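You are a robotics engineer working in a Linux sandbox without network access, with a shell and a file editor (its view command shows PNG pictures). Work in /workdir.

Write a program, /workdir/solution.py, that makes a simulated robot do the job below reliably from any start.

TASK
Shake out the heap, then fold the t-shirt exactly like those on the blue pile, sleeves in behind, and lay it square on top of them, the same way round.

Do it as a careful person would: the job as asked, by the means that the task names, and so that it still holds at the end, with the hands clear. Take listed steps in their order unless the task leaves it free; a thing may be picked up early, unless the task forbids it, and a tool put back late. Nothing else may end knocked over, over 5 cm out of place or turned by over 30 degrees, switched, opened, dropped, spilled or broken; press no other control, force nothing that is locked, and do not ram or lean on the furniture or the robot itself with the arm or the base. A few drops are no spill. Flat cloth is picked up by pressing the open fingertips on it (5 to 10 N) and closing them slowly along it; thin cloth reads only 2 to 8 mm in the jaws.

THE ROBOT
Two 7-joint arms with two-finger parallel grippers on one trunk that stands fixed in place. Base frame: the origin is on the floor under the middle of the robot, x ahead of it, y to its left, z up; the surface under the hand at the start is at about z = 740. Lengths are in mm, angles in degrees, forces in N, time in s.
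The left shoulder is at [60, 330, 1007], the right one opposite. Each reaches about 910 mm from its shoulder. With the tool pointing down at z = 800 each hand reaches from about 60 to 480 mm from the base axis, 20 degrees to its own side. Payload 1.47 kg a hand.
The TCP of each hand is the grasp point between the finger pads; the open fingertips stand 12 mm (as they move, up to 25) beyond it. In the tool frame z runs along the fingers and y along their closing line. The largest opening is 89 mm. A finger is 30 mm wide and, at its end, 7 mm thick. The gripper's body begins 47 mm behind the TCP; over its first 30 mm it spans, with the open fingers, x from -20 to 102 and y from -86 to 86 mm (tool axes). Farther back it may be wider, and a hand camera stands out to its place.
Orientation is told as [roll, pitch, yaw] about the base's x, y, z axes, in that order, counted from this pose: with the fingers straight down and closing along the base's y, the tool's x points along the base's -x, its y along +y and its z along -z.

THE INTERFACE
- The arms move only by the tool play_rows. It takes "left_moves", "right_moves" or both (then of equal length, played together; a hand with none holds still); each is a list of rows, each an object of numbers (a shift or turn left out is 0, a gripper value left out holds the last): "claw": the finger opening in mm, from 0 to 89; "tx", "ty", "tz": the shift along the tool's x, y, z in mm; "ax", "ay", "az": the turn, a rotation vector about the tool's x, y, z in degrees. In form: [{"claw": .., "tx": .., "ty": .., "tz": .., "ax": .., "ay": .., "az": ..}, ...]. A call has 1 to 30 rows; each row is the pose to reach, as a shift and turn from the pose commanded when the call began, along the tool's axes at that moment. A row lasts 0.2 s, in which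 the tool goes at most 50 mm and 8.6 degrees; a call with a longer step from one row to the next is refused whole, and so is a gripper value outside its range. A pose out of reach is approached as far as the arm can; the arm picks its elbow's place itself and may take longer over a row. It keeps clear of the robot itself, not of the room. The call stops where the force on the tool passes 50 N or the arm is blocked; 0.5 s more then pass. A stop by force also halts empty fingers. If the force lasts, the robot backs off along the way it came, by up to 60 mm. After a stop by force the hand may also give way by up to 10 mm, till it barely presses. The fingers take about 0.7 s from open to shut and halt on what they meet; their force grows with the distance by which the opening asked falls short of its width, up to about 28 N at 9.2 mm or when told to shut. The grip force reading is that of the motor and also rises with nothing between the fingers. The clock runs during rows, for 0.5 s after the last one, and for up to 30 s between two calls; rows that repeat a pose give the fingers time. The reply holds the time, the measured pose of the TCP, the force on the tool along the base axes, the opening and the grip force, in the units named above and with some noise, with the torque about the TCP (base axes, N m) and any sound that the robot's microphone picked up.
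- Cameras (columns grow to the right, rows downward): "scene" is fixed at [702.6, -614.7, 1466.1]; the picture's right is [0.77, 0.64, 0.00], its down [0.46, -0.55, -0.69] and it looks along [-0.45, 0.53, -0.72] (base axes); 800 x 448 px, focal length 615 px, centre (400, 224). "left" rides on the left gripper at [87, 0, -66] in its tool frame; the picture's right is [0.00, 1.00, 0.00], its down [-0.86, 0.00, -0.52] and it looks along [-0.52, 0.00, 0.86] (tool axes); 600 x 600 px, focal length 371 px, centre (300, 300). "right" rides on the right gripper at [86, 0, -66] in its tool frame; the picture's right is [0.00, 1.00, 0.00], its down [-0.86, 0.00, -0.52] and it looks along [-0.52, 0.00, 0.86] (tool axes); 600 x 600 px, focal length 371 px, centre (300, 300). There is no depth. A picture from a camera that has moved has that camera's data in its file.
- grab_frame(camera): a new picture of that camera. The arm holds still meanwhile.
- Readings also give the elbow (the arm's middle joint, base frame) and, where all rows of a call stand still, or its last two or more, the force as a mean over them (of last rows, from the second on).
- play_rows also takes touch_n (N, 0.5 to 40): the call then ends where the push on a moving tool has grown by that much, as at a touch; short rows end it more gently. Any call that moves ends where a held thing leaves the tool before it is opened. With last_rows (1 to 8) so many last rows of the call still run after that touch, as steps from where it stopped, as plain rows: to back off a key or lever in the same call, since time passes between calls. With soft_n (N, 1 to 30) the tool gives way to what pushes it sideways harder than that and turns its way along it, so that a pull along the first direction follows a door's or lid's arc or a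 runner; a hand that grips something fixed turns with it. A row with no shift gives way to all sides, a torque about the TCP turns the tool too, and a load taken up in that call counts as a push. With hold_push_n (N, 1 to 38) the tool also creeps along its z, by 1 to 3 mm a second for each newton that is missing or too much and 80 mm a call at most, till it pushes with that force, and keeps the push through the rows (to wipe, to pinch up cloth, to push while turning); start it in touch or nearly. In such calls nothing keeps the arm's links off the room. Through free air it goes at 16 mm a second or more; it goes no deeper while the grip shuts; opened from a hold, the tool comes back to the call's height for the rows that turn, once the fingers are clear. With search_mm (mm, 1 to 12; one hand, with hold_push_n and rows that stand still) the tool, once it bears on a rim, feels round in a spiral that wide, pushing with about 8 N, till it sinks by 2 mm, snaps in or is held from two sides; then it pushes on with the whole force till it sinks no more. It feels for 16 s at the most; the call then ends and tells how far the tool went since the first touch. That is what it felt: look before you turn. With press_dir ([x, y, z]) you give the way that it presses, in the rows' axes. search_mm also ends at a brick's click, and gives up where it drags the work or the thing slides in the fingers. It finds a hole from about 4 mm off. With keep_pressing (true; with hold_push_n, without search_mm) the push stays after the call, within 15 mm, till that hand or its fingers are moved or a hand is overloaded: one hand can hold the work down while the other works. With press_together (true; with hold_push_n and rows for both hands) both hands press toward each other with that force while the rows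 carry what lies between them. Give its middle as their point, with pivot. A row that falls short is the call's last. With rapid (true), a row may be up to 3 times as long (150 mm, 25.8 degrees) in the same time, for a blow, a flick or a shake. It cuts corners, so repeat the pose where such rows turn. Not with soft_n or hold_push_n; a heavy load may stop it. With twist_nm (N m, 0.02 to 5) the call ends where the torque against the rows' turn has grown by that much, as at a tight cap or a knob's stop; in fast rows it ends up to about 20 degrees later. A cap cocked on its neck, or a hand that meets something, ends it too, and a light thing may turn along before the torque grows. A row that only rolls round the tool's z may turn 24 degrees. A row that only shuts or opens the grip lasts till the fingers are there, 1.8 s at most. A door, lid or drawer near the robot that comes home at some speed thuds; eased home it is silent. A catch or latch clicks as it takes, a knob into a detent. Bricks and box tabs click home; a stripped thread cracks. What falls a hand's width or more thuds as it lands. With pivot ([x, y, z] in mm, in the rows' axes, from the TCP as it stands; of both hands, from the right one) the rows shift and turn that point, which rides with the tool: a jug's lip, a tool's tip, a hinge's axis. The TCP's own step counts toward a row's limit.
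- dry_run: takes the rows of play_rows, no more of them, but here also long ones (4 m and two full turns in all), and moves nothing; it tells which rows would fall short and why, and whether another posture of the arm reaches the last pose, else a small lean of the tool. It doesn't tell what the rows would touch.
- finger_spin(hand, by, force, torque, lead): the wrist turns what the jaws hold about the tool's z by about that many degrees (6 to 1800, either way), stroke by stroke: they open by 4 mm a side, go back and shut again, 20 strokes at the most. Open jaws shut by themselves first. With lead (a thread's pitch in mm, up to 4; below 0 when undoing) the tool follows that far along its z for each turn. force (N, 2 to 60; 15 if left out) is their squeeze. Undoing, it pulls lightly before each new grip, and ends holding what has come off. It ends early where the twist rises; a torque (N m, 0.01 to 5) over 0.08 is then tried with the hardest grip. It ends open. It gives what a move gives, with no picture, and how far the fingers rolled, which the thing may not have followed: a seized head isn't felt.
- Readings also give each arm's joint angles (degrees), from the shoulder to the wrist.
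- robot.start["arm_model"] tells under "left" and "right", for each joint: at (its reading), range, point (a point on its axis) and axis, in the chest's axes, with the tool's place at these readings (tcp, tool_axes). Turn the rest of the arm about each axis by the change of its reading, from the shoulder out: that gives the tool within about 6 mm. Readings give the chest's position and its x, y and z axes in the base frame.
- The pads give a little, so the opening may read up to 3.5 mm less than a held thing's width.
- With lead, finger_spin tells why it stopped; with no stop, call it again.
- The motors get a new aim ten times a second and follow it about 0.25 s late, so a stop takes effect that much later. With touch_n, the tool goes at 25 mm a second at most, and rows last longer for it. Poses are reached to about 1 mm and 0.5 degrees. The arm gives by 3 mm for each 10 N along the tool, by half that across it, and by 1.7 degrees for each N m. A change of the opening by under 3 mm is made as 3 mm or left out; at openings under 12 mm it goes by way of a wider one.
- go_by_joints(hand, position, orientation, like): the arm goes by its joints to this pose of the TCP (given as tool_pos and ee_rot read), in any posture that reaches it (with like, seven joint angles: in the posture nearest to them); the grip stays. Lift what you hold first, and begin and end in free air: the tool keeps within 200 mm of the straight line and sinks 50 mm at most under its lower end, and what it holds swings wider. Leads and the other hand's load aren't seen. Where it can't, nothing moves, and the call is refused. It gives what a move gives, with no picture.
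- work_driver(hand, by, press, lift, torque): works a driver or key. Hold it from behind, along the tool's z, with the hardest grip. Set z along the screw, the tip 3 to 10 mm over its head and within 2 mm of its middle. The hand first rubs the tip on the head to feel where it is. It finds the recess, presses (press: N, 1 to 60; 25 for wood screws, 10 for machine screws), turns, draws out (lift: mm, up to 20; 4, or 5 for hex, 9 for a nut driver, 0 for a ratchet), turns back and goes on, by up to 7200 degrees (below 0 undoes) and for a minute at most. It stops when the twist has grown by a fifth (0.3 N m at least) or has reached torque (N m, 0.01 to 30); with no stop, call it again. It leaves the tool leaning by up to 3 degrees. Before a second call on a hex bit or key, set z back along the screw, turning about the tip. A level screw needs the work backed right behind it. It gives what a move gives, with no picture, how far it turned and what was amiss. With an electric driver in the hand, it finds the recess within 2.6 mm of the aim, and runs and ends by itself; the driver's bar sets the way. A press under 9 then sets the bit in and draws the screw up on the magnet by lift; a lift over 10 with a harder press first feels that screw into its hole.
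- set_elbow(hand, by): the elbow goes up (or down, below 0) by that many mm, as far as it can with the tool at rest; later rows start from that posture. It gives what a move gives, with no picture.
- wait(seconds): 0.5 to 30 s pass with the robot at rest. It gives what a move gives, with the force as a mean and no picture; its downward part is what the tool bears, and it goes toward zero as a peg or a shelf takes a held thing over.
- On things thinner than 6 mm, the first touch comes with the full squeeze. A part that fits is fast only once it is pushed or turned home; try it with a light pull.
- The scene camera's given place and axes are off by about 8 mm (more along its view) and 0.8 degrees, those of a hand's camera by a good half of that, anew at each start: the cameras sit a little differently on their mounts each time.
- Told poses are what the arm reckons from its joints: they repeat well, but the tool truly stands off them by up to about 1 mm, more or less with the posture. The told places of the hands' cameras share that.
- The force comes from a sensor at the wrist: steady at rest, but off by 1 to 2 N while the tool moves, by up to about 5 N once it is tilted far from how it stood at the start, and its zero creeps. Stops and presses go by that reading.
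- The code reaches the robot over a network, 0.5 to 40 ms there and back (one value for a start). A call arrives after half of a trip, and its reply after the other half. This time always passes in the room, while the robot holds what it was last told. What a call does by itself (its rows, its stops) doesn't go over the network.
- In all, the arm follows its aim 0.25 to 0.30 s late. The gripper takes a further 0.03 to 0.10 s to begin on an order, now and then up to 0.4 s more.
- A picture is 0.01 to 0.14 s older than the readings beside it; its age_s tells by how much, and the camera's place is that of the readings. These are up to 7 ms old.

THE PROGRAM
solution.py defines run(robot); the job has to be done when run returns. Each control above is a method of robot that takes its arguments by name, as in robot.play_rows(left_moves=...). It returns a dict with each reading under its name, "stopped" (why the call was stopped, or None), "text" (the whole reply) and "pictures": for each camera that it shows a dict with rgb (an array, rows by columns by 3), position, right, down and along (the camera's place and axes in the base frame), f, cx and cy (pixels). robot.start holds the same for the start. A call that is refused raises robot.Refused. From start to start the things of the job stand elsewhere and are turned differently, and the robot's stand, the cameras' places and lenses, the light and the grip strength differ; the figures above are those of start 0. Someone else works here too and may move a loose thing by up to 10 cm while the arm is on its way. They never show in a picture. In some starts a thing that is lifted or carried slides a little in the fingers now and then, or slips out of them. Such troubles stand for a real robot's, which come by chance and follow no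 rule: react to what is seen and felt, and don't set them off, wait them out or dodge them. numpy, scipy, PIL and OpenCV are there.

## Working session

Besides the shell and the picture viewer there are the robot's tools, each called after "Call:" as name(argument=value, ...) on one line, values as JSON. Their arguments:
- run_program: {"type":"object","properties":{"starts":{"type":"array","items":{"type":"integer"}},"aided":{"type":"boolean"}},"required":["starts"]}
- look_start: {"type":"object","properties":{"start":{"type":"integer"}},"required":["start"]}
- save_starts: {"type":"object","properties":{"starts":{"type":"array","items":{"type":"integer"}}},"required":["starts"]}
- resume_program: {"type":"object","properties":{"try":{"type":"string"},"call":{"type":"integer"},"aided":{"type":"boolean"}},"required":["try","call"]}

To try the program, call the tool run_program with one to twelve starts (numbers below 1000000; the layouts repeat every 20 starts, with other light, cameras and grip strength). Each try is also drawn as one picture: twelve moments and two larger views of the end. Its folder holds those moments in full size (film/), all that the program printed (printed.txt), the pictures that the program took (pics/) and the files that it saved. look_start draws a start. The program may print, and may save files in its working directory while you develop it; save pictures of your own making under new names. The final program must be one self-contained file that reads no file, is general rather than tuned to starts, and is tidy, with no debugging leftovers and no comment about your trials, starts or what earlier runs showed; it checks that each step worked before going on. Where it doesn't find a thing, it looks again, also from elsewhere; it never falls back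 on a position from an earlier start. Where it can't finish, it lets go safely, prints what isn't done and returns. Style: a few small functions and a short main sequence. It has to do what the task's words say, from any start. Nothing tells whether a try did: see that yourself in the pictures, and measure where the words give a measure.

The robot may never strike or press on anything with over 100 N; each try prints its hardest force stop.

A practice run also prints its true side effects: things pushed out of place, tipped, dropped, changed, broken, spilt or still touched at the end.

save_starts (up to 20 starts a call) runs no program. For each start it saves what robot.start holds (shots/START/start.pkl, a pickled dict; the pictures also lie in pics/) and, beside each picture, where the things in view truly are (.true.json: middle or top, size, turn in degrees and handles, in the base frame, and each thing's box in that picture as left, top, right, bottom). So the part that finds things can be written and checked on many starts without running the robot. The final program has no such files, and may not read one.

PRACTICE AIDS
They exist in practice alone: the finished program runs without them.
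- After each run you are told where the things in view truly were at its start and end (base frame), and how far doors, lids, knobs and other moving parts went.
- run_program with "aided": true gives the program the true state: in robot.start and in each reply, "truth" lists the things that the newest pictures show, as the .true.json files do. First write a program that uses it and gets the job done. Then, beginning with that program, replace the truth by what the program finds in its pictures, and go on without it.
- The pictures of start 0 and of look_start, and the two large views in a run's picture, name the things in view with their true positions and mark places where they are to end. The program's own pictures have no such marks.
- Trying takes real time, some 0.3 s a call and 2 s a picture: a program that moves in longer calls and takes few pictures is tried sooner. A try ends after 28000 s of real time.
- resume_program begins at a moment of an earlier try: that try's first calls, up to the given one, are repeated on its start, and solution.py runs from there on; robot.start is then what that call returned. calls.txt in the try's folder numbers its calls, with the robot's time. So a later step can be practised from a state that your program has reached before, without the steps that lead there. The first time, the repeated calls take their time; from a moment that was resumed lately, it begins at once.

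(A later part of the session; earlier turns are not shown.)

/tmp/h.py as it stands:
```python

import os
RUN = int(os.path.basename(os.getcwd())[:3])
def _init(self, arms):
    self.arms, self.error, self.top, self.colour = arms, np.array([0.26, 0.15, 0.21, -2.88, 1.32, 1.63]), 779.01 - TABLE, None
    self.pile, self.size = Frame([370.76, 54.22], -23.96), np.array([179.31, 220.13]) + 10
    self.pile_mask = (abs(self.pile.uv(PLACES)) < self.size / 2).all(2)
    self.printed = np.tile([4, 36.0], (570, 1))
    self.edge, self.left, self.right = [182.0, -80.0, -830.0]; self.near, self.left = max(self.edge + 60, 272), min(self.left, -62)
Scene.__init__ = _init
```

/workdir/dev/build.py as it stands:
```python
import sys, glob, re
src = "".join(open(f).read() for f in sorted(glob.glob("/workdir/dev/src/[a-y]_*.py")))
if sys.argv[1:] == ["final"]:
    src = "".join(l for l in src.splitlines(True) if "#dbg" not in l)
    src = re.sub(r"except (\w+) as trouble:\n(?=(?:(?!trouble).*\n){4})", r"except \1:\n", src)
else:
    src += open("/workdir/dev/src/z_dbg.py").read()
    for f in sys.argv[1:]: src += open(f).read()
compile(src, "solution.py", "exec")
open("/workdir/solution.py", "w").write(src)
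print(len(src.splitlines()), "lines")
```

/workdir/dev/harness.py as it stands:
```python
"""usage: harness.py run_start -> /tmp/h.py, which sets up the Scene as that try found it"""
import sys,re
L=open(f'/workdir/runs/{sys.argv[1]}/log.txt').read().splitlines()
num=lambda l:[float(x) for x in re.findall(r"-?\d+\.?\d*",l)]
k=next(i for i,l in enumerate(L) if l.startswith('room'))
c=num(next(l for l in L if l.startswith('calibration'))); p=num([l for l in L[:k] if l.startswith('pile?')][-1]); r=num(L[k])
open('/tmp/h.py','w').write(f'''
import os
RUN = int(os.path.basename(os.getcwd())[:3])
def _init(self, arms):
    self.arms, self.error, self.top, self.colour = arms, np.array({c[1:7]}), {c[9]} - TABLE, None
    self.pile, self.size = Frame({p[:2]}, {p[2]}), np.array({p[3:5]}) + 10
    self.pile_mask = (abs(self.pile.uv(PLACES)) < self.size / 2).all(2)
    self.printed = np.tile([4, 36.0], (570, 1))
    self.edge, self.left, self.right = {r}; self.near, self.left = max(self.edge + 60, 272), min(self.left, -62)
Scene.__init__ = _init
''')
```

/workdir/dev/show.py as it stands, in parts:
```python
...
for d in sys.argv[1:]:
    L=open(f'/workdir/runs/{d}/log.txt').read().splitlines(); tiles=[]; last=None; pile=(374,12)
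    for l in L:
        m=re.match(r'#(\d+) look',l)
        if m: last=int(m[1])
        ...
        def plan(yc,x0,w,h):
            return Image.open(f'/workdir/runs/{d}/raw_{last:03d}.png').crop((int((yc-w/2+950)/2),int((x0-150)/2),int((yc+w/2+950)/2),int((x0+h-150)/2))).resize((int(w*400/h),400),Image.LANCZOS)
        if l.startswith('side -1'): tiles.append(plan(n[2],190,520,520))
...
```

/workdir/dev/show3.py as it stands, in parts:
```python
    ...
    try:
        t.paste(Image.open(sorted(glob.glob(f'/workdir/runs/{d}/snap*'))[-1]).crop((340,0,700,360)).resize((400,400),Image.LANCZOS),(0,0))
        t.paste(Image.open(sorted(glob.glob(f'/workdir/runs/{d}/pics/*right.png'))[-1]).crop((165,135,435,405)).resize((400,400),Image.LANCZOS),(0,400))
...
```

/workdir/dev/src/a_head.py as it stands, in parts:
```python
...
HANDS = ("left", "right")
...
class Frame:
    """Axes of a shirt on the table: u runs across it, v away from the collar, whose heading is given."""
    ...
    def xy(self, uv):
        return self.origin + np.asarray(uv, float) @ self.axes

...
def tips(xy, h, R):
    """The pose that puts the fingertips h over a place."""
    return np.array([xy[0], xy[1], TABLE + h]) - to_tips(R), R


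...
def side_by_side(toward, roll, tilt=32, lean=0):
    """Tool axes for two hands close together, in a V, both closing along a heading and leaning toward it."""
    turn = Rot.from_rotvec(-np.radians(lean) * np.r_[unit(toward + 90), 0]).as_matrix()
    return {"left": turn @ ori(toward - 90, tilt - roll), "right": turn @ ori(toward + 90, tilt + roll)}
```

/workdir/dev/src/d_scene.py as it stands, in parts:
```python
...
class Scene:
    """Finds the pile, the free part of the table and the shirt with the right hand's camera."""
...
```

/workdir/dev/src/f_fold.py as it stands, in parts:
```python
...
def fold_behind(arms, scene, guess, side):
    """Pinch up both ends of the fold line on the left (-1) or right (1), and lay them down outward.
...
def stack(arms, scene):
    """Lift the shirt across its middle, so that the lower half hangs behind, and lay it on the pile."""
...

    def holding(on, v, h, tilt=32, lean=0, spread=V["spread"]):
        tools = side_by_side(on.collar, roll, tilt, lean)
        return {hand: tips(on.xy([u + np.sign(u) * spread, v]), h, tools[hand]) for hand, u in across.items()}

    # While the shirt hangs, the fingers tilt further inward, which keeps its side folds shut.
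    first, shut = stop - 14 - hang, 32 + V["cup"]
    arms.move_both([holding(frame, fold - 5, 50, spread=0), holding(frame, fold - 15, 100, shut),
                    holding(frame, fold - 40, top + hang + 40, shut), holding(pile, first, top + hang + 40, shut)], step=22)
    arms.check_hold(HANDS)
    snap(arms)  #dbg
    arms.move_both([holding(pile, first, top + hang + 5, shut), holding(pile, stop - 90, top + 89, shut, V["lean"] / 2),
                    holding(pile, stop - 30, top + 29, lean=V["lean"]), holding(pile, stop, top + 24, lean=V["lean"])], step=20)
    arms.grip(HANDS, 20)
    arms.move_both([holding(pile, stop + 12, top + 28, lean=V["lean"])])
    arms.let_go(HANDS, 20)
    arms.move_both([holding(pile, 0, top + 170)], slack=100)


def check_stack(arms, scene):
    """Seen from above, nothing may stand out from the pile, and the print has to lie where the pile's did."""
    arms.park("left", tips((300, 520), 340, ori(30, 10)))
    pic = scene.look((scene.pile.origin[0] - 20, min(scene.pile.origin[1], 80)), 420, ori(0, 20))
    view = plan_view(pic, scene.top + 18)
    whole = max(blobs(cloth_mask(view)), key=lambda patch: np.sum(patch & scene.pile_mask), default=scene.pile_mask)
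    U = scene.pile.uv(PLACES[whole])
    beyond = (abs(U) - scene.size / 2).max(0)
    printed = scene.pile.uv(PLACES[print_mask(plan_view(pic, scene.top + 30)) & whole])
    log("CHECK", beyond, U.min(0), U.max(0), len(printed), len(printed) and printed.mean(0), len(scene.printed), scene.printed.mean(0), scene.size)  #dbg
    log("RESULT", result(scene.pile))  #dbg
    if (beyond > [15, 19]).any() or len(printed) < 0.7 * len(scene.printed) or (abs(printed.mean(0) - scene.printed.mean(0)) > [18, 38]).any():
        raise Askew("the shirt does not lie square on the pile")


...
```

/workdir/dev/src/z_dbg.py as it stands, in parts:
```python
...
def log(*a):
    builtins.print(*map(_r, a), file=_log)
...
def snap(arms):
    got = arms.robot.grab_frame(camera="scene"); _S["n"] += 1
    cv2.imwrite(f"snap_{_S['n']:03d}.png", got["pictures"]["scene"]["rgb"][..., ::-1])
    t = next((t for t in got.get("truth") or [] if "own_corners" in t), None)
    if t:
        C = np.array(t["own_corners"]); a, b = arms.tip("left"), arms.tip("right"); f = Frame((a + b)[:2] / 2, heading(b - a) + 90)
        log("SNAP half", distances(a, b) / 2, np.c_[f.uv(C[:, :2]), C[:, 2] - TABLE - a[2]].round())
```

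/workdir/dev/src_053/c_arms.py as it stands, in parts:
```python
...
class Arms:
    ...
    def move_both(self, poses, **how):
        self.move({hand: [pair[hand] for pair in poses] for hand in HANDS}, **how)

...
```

View /tmp/m.png

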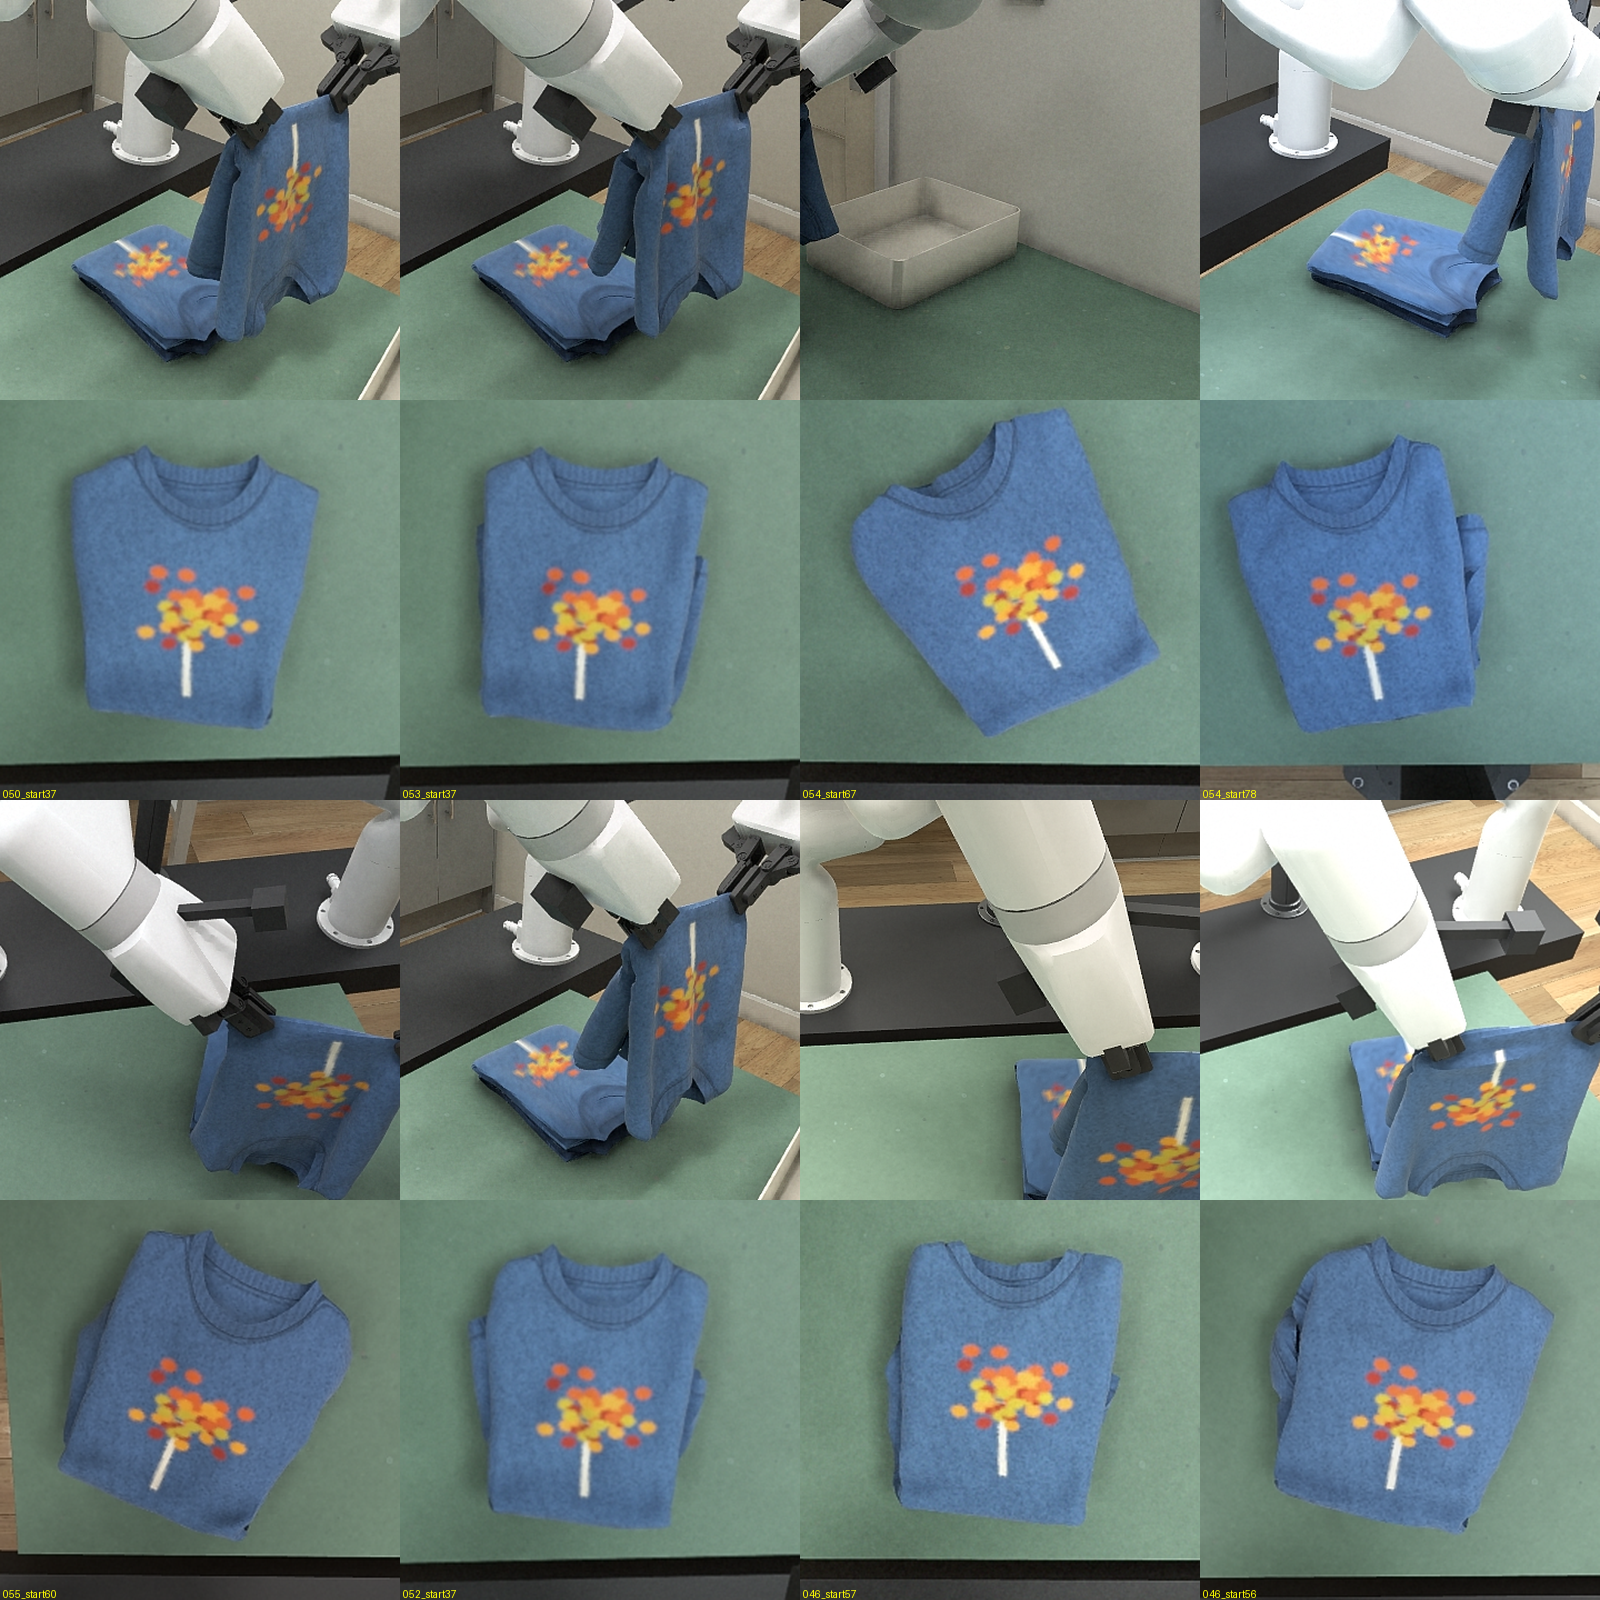

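```bash
cd /workdir; cp -r dev/src dev/src_057; python3 - <<'E'
p='dev/src/f_fold.py'; s=open(p).read()
s=s.replace('''    def holding(on, v, h, tilt=32, lean=0, spread=V["spread"]):
        tools = side_by_side(on.collar, roll, tilt, lean)
        return {hand: tips(on.xy([u + np.sign(u) * spread, v]), h, tools[hand]) for hand, u in across.items()}
''','''    def holding(on, v, h, tilt=32, lean=0, spread=V["spread"], yaw=0):
        tools = side_by_side(on.collar, roll, tilt, lean)
        tools = {hand: Rot.from_euler("z", np.sign(u) * yaw, degrees=True).as_matrix() @ tools[hand] for hand, u in across.items()}  #dbg
        return {hand: tips(on.xy([np.sign(u) * max(abs(u) + spread, 52), v]), h, tools[hand]) for hand, u in across.items()}
''')
s=s.replace('''holding(pile, first, top + hang + 40, shut)], step=22)''','''holding(pile, first, top + hang + 40, shut, 0, V["s1"], V["yaw"])], step=22)''')
s=s.replace('''[holding(pile, first, top + hang + 5, shut), holding(pile, stop - 90, top + 89, shut, V["lean"] / 2),''','''[holding(pile, first, top + hang + 5, shut, 0, V["s1"], V["yaw"]), holding(pile, stop - 90, top + 89, shut, V["lean"] / 2, V["s2"], V["yaw"]),''')
s=s.replace('''def check_stack(''','''def pat_sides(arms, scene, v=-50, to=80, opening=70, h=4):
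    """Push both sides in at once, where they have spread while the shirt hung."""
    pile = scene.pile
    tools = side_by_side(pile.collar, np.clip((pile.origin[1] - 30) / 7, -5, V["roll"]), V["pat_tilt"])

    def beside(u, h):
        poses = {}
        for hand, side in zip(HANDS, (-1, 1)):
            R = tools[hand]
            poses[hand] = tips(pile.xy([side * (u + 26 * abs(R[2, 2])), v]), scene.top + h, R)
        return poses

    arms.move_both([beside(135, 120)], claw=opening, slack=60)
    arms.move_both([beside(135, h)])
    arms.move_both([beside(to, h)], step=10)
    snap(arms)  #dbg
    arms.move_both([beside(135, h + 5), beside(135, 150)], step=20)


def check_stack(''')
open(p,'w').write(s)
E
cat > /tmp/v.py <<'E'
STEPS, ATTEMPTS = 14, 1
V = dict(open=32, H=(150, 115), loss=5, slope=1, lines=((18, 22), (18, 17)), dv=8, stop_at=16, cup=17, roll=15, inset=12, lean=-8, spread=8, s1=8, s2=8, yaw=0, pat_tilt=25); V["in"] = 22
E
cat > /tmp/x.py <<'E'
def _run(robot):
    arms = Arms(robot); scene = Scene(arms)
    frame = Frame([655, -336], 0) if STAGE < 2 else Frame([660, -215], 0)
    for side in (-1, 1)[max(STAGE - 1, 0):]:
        frame = fold_behind(arms, scene, frame, side)
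    stack(arms, scene)
    with suppress(Askew): check_stack(arms, scene)
    for pat in PATS:
        pat_sides(arms, scene, **pat)
        with suppress(Askew): check_stack(arms, scene)
E
cat > /tmp/s.py <<'E'
STAGE=3
PATS=[dict(to=80)]
V.update({58: {}, 59: dict(s1=-14, s2=-14), 60: dict(yaw=15)}[RUN]); log(V)
E
python3 dev/harness.py 054_start60; python3 dev/build.py /tmp/v.py /tmp/h.py /tmp/x.py /tmp/s.py
```

```text
835 lines
```

Call:
resume_program(try="055_start60", call=199, aided=true)

```text
start 60: the program ran to its end; ended at 512 s after 33 calls; force stops 0; side effects: none; picture: runs/058_start60/film.png
truly, at the start (base frame, mm): blue painting t-shirt middle [512.0, -259.0, 772.0], its own corners (two of the hem, then the upper outer ends) [[591.0, -254.0, 741.0], [519.0, -263.0, 741.0], [463.0, -161.0, 741.0], [567.0, -336.0, 741.0]], the middle of its top edge [428.0, -237.0, 745.0], 21% lying open; folded painting t-shirt middle [370.0, 54.0, 771.0], turned -113.0 degrees; folded painting t-shirt middle [379.0, 58.0, 750.0], turned -116.0 degrees
truly, at the end (base frame, mm): blue painting t-shirt middle [351.0, 64.0, 795.0], its own corners (two of the hem, then the upper outer ends) [[432.0, 115.0, 783.0], [369.0, 14.0, 792.0], [401.0, 29.0, 783.0], [391.0, 52.0, 793.0]], the middle of its top edge [466.0, 7.0, 783.0], 32% lying open; folded painting t-shirt middle [370.0, 54.0, 771.0], turned -113.0 degrees; folded painting t-shirt middle [379.0, 58.0, 750.0], turned -116.0 degrees
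```

```bash
cd /workdir; cut -c1-260 runs/058_start60/log.txt; cat > dev/show4.py <<'E'
"""usage: show4.py run_start... -> /tmp/m.png: a row a try: scene snaps and the check views, turned to the pile's axes"""
import sys,re,glob,numpy as np,cv2
rows=[]
for d in sys.argv[1:]:
    L=open(f'/workdir/runs/{d}/log.txt').read().splitlines(); T=[]; last=None
    for l in L:
        m=re.match(r'#(\d+) look',l)
        if m: last=int(m[1])
        n=[float(x) for x in re.findall(r"-?\d+\.?\d*",l)]
        if l.startswith('pile?') and 150<n[3]<300 and n[4]<300: pile=n
        if l.startswith('CHECK'):
            im=cv2.imread(f'/workdir/runs/{d}/raw_{last:03d}.png'); a=np.radians(pile[2]); s=0.9
            j,i=np.meshgrid((np.arange(340)-170)*s,(np.arange(340)-170)*s)
            x=pile[0]+j*np.sin(a)-i*np.cos(a); y=pile[1]-j*np.cos(a)-i*np.sin(a)
            t=cv2.remap(im,((y+950)/2).astype('f4'),((x-150)/2).astype('f4'),cv2.INTER_CUBIC)
            t=np.clip(t*1.35,0,255).astype('u1')
            for u in(-94,94):
                for v in(-114,114): cv2.drawMarker(t,(int(170+u/s),int(170+v/s)),(0,255,255),cv2.MARKER_CROSS,10)
            cv2.putText(t,d,(3,335),0,0.4,(0,255,255)); T.append(t)
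    if '-s' in __import__('os').environ.get('O',''):
        T=[cv2.resize(cv2.imread(f)[0:400,300:700],(340,340)) for f in sorted(glob.glob(f'/workdir/runs/{d}/snap*'))]+T
    rows.append(T)
if '-f' in __import__('os').environ.get('O',''):
    A=sum(rows,[]); rows=[A[k:k+4] for k in range(0,len(A),4)]
M=np.zeros((340*len(rows),340*max(map(len,rows)),3),'u1')
for r,T in enumerate(rows):
    for c,t in enumerate(T): M[340*r:340*r+340,340*c:340*c+340]=t
cv2.imwrite('/tmp/m.png',M)
E
O=-s python3 dev/show4.py 058_start60
```

```text
{'open': 32, 'H': [150, 115], 'loss': 5, 'slope': 1, 'lines': [[18, 22], [18, 17]], 'dv': 8, 'stop_at': 16, 'cup': 17, 'roll': 15, 'inset': 12, 'lean': -8, 'spread': 8, 's1': 8, 's2': 8, 'yaw': 0, 'pat_tilt': 25, 'in': 22}
#1 [5s 445]  claw89  | l [300, 520, 339] F[0.3, -0.2, 0.1] w88.8 g0 j[22, -56, -34, 129, -32, 91, 26]
#2 [6s 446]  claw89  | r [408, -116, 566] F[-0.4, -0.4, -0.9] w88.8 g0 j[-21, -12, 46, 67, 0, 103, 26]
#3 look [[[240.0, -168.0, 742.0], [251.0, -211.0, 744.0], [578.0, -266.0, 741.0], [548.0, -244.0, 745.0]], [660.0, -216.0, 742.0], 0.49, 769.0]
pile? [451.71, -194.05] 175.91 [170.0, 420.93] 0.93
pile? [370.93, 54.59] -23.96 [179.72, 220.13] 0.9
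#4 [9s 448]  claw89  | l [380, 250, 339] F[-0.1, -0.2, -0.2] w88.8 g0 j[48, -40, -23, 128, -17, 80, 16]
#5 [10s 449]  claw89  | r [400, -210, 565] F[-0.4, 0.0, -0.8] w88.8 g0 j[-20, -23, 26, 79, 8, 101, 9]
#6 look [[[240.0, -168.0, 742.0], [251.0, -211.0, 744.0], [578.0, -266.0, 741.0], [548.0, -244.0, 745.0]], [660.0, -216.0, 742.0], 0.49, 769.0]
box [670.44, -211.62] -2.56 [177.46, 438.19] [0.78, 149.81] [[87, 89], [87, 88], [87, 84], [87, 83], [87, 80], [88, 78], [86, 73]] neck [5.0, 10.0]
#7 [14s 453]  claw54  | r [429, -263, 79] F[-0.2, -0.3, -0.7] w54.0 g0 j[12, -3, -18, 145, 47, 51, -129]
#8 [16s 455]  claw54  | l [436, -135, 80] F[0.3, 0.6, 0.1] w53.5 g0 j[78, 28, -34, 112, 61, 40, -91]
#9 [16s 456]   | l [434, -136, 40] F[-0.5, 0.0, 0.1] w53.5 g0 j[75, 32, -30, 112, 68, 37, -97] | r [430, -262, 40] F[0.0, -0.4, -0.2] w54.0 g0 j[12, 4, -18, 145, 54, 48, -136]
#10 [22s 459] touch_n stopped in row 2 (left hand): touch; the commanded pose now li | l [435, -137, 3] F[-0.3, 0.1, 1.9] w54.0 g0 j[72, 36, -27, 110, 73, 35, -102]
#11 [34s 461] hold_push_n press_dir claw[40, 26, 0]  | l [438, -137, 4] F[0.0, 0.8, 7.5] w6.1 g22 j[72, 36, -27, 110, 73, 34, -102]
#12 [48s 464] touch_n stopped in row 2 (right hand): touch; the commanded pose now l | r [430, -261, 3] F[-0.3, -0.1, 1.8] w54.0 g0 j[11, 11, -16, 144, 61, 46, -144]
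#13 [92s 470] hold_push_n press_dir claw[40, 26, 0]  | r [432, -261, 5] F[0.0, 0.3, 7.2] w7.1 g12 j[11, 11, -16, 144, 61, 46, -144]
#14 [96s 471]  claw0  | l [438, -137, 5] F[0.5, 0.0, 2.0] w6.1 g21 j[72, 36, -27, 110, 73, 34, -102] | r [432, -261, 5] F[0.0, 0.4, 7.3] w7.1 g12 j[11, 11, -16, 144, 61, 46, -144]
#15 [124s 477]   | l [526, 64, 302] F[-1.3, -2.3, -0.1] w5.7 g20 j[42, 19, -40, 89, 54, 96, -116] | r [468, -63, 298] F[1.1, 1.6, -1.4] w6.3 g10 j[15, -23, 6, 139, 65, 40, -87]
SNAP half 69.68 [[-60.0, 27.0, -171.0], [33.0, 35.0, -163.0], [15.0, 17.0, -171.0], [3.0, 27.0, -138.0]]
#17 [150s 481]   | l [312, 162, 62] F[0.2, -1.0, -0.1] w5.7 g20 j[54, -11, -36, 154, 28, 49, -115] | r [254, 31, 63] F[0.9, 0.7, -0.3] w6.3 g9 j[37, -4, 30, 151, 116, 8, -110]
#18 [157s 482]  claw20  | l [312, 163, 62] F[0.0, -0.1, -0.3] w19.5 g0 j[53, -11, -37, 154, 28, 49, -115] | r [254, 31, 63] F[0.0, -0.2, -0.3] w20.4 g0 j[37, -4, 30, 151, 116, 8, -110]
#19 [163s 483]   | l [299, 167, 66] F[0.4, -0.3, -0.1] w19.5 g1 j[52, -15, -36, 156, 25, 50, -112] | r [241, 37, 67] F[0.1, -0.5, -0.3] w20.4 g0 j[38, -5, 32, 151, 118, 7, -108]
#20 [168s 484]  claw20  | l [299, 167, 66] F[0.4, 0.0, -0.2] w19.5 g0 j[52, -15, -36, 156, 25, 50, -112] | r [242, 37, 67] F[0.2, -0.4, -0.5] w20.4 g0 j[38, -5, 32, 151, 118, 7, -108]
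#21 [174s 485]   | l [314, 186, 151] F[-0.5, -0.2, 0.0] w19.5 g0 j[46, -26, -33, 148, 15, 65, -103] | r [235, 7, 147] F[-0.3, -0.6, -0.6] w20.4 g0 j[43, -32, 24, 165, 68, 19, -56]
#22 [175s 487]   | l [401, 121, 208] F[-0.1, -0.1, 0.2] w19.5 g0 j[52, -14, -33, 131, 23, 65, -105] | r [343, -6, 209] F[0.0, -0.5, -0.4] w20.4 g0 j[28, -28, 19, 153, 47, 27, -56]
#23 [178s 491]  claw89  | l [300, 520, 340] F[0.0, 0.1, 0.0] w88.8 g0 j[-18, -42, -14, 131, -9, 80, 2]
#24 [180s 494]  claw89  | r [351, 55, 421] F[-0.1, -0.6, -0.5] w88.8 g0 j[-26, -22, 68, 91, 7, 83, 43]
#25 look [[[433.0, 117.0, 783.0], [369.0, 14.0, 791.0], [401.0, 29.0, 783.0], [391.0, 52.0, 793.0]], [466.0, 7.0, 783.0], 0.33, 824.0]
CHECK [13.68, 15.71] [-107.53, -113.52] [108.54, 130.78] 633 [0.91, 31.96] 566 [2.87, 38.2] [189.72, 230.13]
RESULT {'corners': [[81.0, 118.0], [114.0, -74.0], [-101.0, -92.0], [-92.0, 122.0]], 'neck': [6.0, -107.0], 'own': [[-83.0, -33.0], [37.0, -15.0], [11.0, -38.0], [-6.0, -20.0]], 'top': 824.0, 'est': [[-1.0, -1.0], -1]}
#26 [184s 498]  claw70  | l [481, 180, 158] F[0.5, 0.1, -0.2] w69.9 g0 j[42, 2, -31, 122, 25, 63, -117] | r [351, -111, 158] F[0.0, -0.4, -0.2] w69.9 g0 j[24, -33, 8, 161, 38, 33, -63]
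#27 [185s 500]   | l [481, 181, 43] F[0.2, 0.4, 0.1] w69.9 g0 j[42, 16, -31, 128, 39, 51, -130] | r [353, -110, 43] F[0.3, -0.6, -0.6] w69.9 g0 j[44, -8, -4, 160, 82, 12, -105]
#28 [195s 502]   | l [458, 129, 43] F[0.0, 0.2, 0.1] w69.9 g0 j[46, 14, -27, 130, 39, 47, -125] | r [376, -61, 43] F[-0.2, -0.7, -0.7] w69.9 g0 j[46, 1, -2, 151, 82, 10, -100]
SNAP half 103.7 [[-79.0, 19.0, 2.0], [37.0, 36.0, 9.0], [11.0, 13.0, -0.0], [-6.0, 31.0, 10.0]]
#30 [205s 505]   | l [481, 180, 189] F[0.1, 0.1, -0.2] w69.9 g0 j[40, 0, -30, 120, 23, 67, -114] | r [352, -110, 188] F[0.2, -0.3, -0.9] w69.9 g0 j[24, -36, 6, 158, 34, 38, -59]
#31 [208s 509]  claw89  | l [301, 519, 340] F[0.3, -0.3, 0.1] w88.8 g0 j[-17, -42, -14, 131, -10, 80, 2]
#32 [210s 512]  claw89  | r [351, 54, 421] F[-0.2, -0.5, -0.7] w88.8 g0 j[-22, -20, 67, 91, 4, 82, 45]
#33 look [[[432.0, 115.0, 783.0], [369.0, 14.0, 792.0], [401.0, 29.0, 783.0], [391.0, 52.0, 793.0]], [466.0, 7.0, 783.0], 0.32, 824.0]
CHECK [14.29, 15.1] [-105.09, -114.33] [109.15, 130.17] 624 [1.66, 31.8] 566 [2.87, 38.2] [189.72, 230.13]
RESULT {'corners': [[82.0, 117.0], [115.0, -74.0], [-101.0, -91.0], [-92.0, 122.0]], 'neck': [6.0, -107.0], 'own': [[-80.0, -33.0], [37.0, -15.0], [11.0, -38.0], [-6.0, -20.0]], 'top': 824.0, 'est': [[-1.0, -1.0], -1]}
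```

View /tmp/m.png

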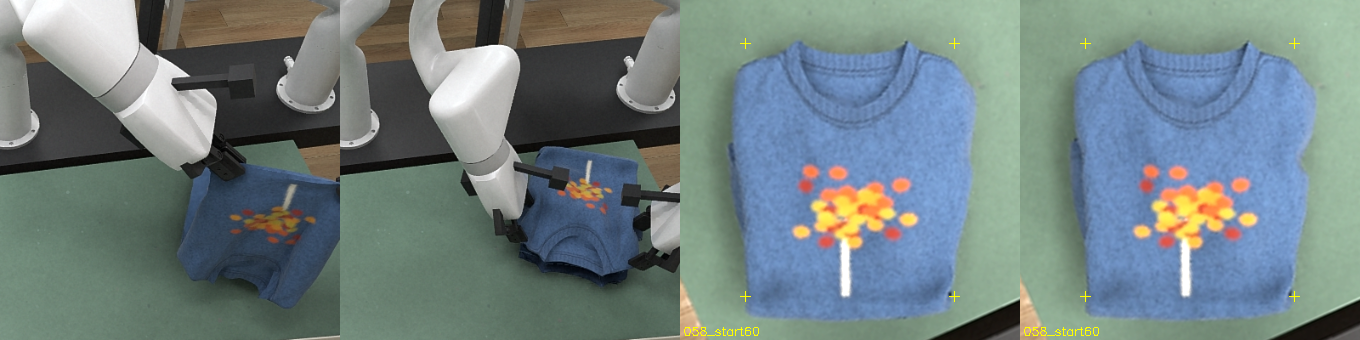

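```bash
cd /workdir; cat > /tmp/s.py <<'E'
STAGE=3
PATS={59: [dict(to=58, v=-55, opening=40)], 60: [dict(to=62, v=-60, opening=20, h=1)]}[RUN]
V.update({59: dict(s1=-14, s2=-14), 60: dict(yaw=15, pat_tilt=15)}[RUN]); log(V)
E
python3 dev/build.py /tmp/v.py /tmp/h.py /tmp/x.py /tmp/s.py
```

```text
835 lines
```

Call:
resume_program(try="055_start60", call=199, aided=true)

```text
start 60: the program ran to its end; ended at 513 s after 32 calls; force stops 0; side effects: none; picture: runs/059_start60/film.png
truly, at the start (base frame, mm): blue painting t-shirt middle [512.0, -259.0, 772.0], its own corners (two of the hem, then the upper outer ends) [[591.0, -254.0, 741.0], [519.0, -263.0, 741.0], [463.0, -161.0, 741.0], [567.0, -336.0, 741.0]], the middle of its top edge [428.0, -237.0, 745.0], 21% lying open; folded painting t-shirt middle [370.0, 54.0, 771.0], turned -113.0 degrees; folded painting t-shirt middle [379.0, 58.0, 750.0], turned -116.0 degrees
truly, at the end (base frame, mm): blue painting t-shirt middle [347.0, 65.0, 797.0], its own corners (two of the hem, then the upper outer ends) [[433.0, 103.0, 783.0], [366.0, 19.0, 796.0], [401.0, 28.0, 783.0], [393.0, 51.0, 783.0]], the middle of its top edge [463.0, 5.0, 783.0], 29% lying open; folded painting t-shirt middle [370.0, 54.0, 771.0], turned -113.0 degrees; folded painting t-shirt middle [379.0, 58.0, 750.0], turned -116.0 degrees
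```

Call:
resume_program(try="055_start60", call=199, aided=true)

```text
start 60: the program ran to its end; ended at 509 s after 32 calls; force stops 0; side effects: none; picture: runs/060_start60/film.png
truly, at the start (base frame, mm): blue painting t-shirt middle [512.0, -259.0, 772.0], its own corners (two of the hem, then the upper outer ends) [[591.0, -254.0, 741.0], [519.0, -263.0, 741.0], [463.0, -161.0, 741.0], [567.0, -336.0, 741.0]], the middle of its top edge [428.0, -237.0, 745.0], 21% lying open; folded painting t-shirt middle [370.0, 54.0, 771.0], turned -113.0 degrees; folded painting t-shirt middle [379.0, 58.0, 750.0], turned -116.0 degrees
truly, at the end (base frame, mm): blue painting t-shirt middle [355.0, 68.0, 795.0], its own corners (two of the hem, then the upper outer ends) [[454.0, 155.0, 750.0], [381.0, 16.0, 799.0], [402.0, 31.0, 783.0], [397.0, 50.0, 786.0]], the middle of its top edge [461.0, 7.0, 783.0], 30% lying open; folded painting t-shirt middle [370.0, 56.0, 771.0], turned -113.0 degrees; folded painting t-shirt middle [380.0, 60.0, 750.0], turned -115.0 degrees
```

```bash
cd /workdir; grep -hE "hold_push|SNAP|CHECK|RESULT|Trace|Mishap" runs/059_start60/log.txt runs/060_start60/log.txt | cut -c1-260;  O=-s python3 dev/show4.py 059_start60 060_start60
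```

```text
#11 [28s 463] hold_push_n press_dir claw[40, 26, 0]  | l [437, -136, 4] F[-0.1, 0.2, 7.6] w6.1 g22 j[72, 36, -27, 110, 72, 35, -101]
#13 [56s 468] hold_push_n press_dir claw[40, 26, 0]  | r [431, -261, 4] F[0.1, 0.4, 6.8] w6.1 g20 j[11, 11, -16, 144, 60, 46, -144]
SNAP half 52.19 [[-72.0, 23.0, -172.0], [24.0, 28.0, -163.0], [16.0, 12.0, -172.0], [2.0, 34.0, -143.0]]
CHECK [13.89, 15.1] [-108.74, -112.3] [107.73, 130.17] 661 [4.82, 34.31] 566 [2.87, 38.2] [189.72, 230.13]
RESULT {'corners': [[82.0, 121.0], [112.0, -78.0], [-88.0, -95.0], [-91.0, 123.0]], 'neck': [9.0, -105.0], 'own': [[-75.0, -39.0], [37.0, -9.0], [17.0, -39.0], [-6.0, -22.0]], 'top': 822.0, 'est': [[-1.0, -1.0], -1]}
SNAP half 81.36 [[-60.0, 19.0, 3.0], [35.0, 44.0, 13.0], [14.0, 17.0, -0.0], [-4.0, 33.0, -0.0]]
CHECK [10.23, 14.29] [-105.09, -110.47] [93.92, 129.36] 628 [3.79, 34.3] 566 [2.87, 38.2] [189.72, 230.13]
RESULT {'corners': [[83.0, 120.0], [89.0, -82.0], [-75.0, -100.0], [-91.0, 123.0]], 'neck': [9.0, -105.0], 'own': [[-70.0, -39.0], [34.0, -10.0], [12.0, -39.0], [-6.0, -22.0]], 'top': 824.0, 'est': [[-1.0, -1.0], -1]}
#11 [37s 463] hold_push_n press_dir claw[40, 26, 0]  | l [437, -136, 4] F[-0.4, 0.5, 7.8] w6.3 g20 j[73, 36, -28, 110, 73, 35, -102]
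#13 [64s 467] hold_push_n press_dir claw[40, 26, 0]  | r [431, -262, 4] F[-0.1, -0.3, 5.7] w5.7 g22 j[11, 11, -16, 144, 61, 46, -144]
SNAP half 70.01 [[-81.0, 23.0, -173.0], [33.0, 36.0, -162.0], [19.0, 23.0, -169.0], [5.0, 32.0, -136.0]]
CHECK [22.64, 16.35] [-117.77, -113.55] [106.02, 131.26] 623 [-0.08, 31.55] 568 [3.42, 37.98] [190.25, 229.81]
RESULT {'corners': [[81.0, 117.0], [112.0, -78.0], [-104.0, -93.0], [-92.0, 118.0]], 'neck': [3.0, -109.0], 'own': [[-124.0, -37.0], [36.0, -25.0], [16.0, -39.0], [-5.0, -27.0]], 'top': 822.0, 'est': [[-1.0, -0.0], -1]}
SNAP half 87.39 [[-125.0, 25.0, -31.0], [31.0, 35.0, 18.0], [9.0, 22.0, 1.0], [-6.0, 34.0, 4.0]]
CHECK [23.47, 14.53] [-118.6, -111.89] [92.94, 129.44] 577 [-1.11, 33.03] 568 [3.42, 37.98] [190.25, 229.81]
RESULT {'corners': [[82.0, 115.0], [84.0, -76.0], [-78.0, -101.0], [-92.0, 117.0]], 'neck': [10.0, -103.0], 'own': [[-124.0, -39.0], [33.0, -26.0], [11.0, -39.0], [-5.0, -27.0]], 'top': 826.0, 'est': [[1.0, -1.0], -1]}
```

View /tmp/m.png

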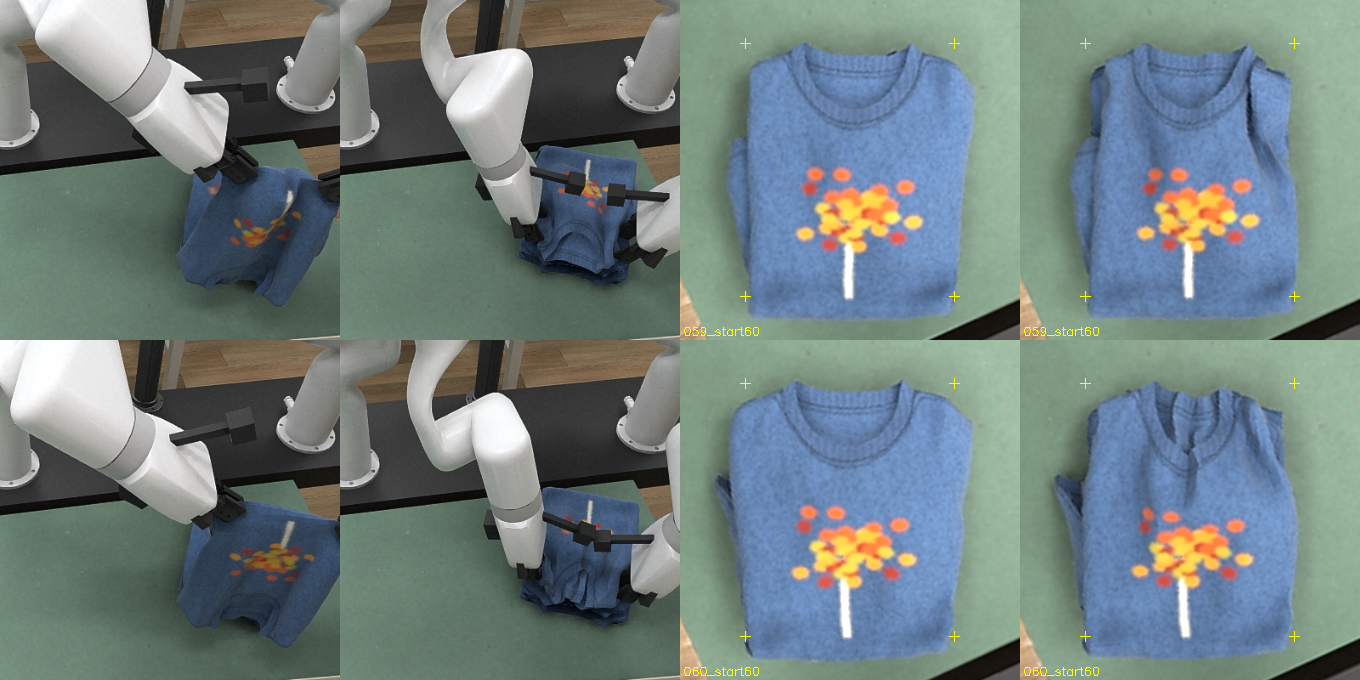

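```bash
cd /workdir; cut -c1-250 runs/056_start60/log.txt | tail -14; cut -c1-250 runs/057_start60/log.txt | tail -8; grep -E "hold_push" runs/055_start60/log.txt | cut -c1-140 | tail -12; python3 dev/show.py 055_start60 050_start37 054_start67
```

```text
Traceback (most recent call last):
  File "solution.py", line 776, in run
    _run(robot)
    ~~~~^^^^^^^
  File "solution.py", line 808, in _run
    stack(arms, scene)
    ~~~~~^^^^^^^^^^^^^
  File "solution.py", line 667, in stack
    arms.pinch({hand: (frame.xy([u, fold]), tools[hand]) for hand, u in across.items()}, 54)
    ~~~~~~~~~~^^^^^^^^^^^^^^^^^^^^^^^^^^^^^^^^^^^^^^^^^^^^^^^^^^^^^^^^^^^^^^^^^^^^^^^^^^^^^^
  File "solution.py", line 340, in pinch
    raise Missed("the fingers did not get hold of the shirt")
<run_path>.Missed: the fingers did not get hold of the shirt

    ~~~~~^^^^^^^^^^^^^
  File "solution.py", line 667, in stack
    arms.pinch({hand: (frame.xy([u, fold]), tools[hand]) for hand, u in across.items()}, 54)
    ~~~~~~~~~~^^^^^^^^^^^^^^^^^^^^^^^^^^^^^^^^^^^^^^^^^^^^^^^^^^^^^^^^^^^^^^^^^^^^^^^^^^^^^^
  File "solution.py", line 340, in pinch
    raise Missed("the fingers did not get hold of the shirt")
<run_path>.Missed: the fingers did not get hold of the shirt

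#8 [517s 234] hold_push_n press_dir claw[26, 0]  | l [243, -190, 2] F[0.4, -0.3, 6.4] w4.0 g10 j[47, 34, 25, 109, -22, 41, 93]
#10 [550s 242] hold_push_n press_dir claw[26, 0]  | r [466, -158, 2] F[-1.0, -1.3, 8.3] w6.7 g4 j[28, 16, -5, 135, 3, 29, 13]
#29 [647s 289] hold_push_n press_dir claw[26, 0]  | l [532, -186, 2] F[-1.2, 1.1, 7.8] w4.8 g4 j[36, 64, 24, 55, -24, 65, -68]
#31 [660s 293] hold_push_n press_dir claw[26, 0]  | r [248, -192, 2] F[0.3, -0.7, 7.0] w3.1 g28 j[8, -22, 40, 175, 33, 25, 141]
#50 [757s 337] hold_push_n press_dir claw[26, 0]  | l [266, -171, 2] F[1.3, 0.1, 6.4] w3.1 g25 j[56, 31, 13, 112, -11, 38, -16]
#52 [773s 342] hold_push_n press_dir claw[26, 0]  | r [263, -448, 2] F[-0.1, -0.6, 6.7] w3.6 g22 j[-24, -18, -9, 176, -8, 22, 66]
#75 [856s 383] hold_push_n press_dir claw[18, 0]  | l [251, -252, 2] F[-0.1, 1.0, 7.2] w3.6 g28 j[59, 43, 16, 92, -15, 47, 79]
#77 [877s 388] hold_push_n press_dir claw[18, 0]  | r [640, -266, 2] F[-0.7, -1.1, 7.1] w3.1 g28 j[-10, 32, 15, 117, -38, 14, 38]
#92 [941s 422] hold_push_n press_dir claw[18, 0]  | l [248, -254, 2] F[-0.5, 0.2, 6.8] w2.7 g12 j[60, 42, 15, 92, -14, 47, 75]
#94 [959s 426] hold_push_n press_dir claw[18, 0]  | r [640, -286, 2] F[0.0, -0.2, 6.5] w3.1 g28 j[-14, 32, 16, 118, -42, 14, 42]
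#111 [1017s 460] hold_push_n press_dir claw[40, 26, 0]  | l [438, -135, 4] F[0.8, 0.2, 6.2] w5.7 g22 j[73, 37, -28, 110, 73, 36, -102]
#113 [1041s 464] hold_push_n press_dir claw[40, 26, 0]  | r [431, -261, 5] F[-0.4, 0.3, 7.3] w6.1 g21 j[11, 11, -16, 144, 62, 46, -144]
```

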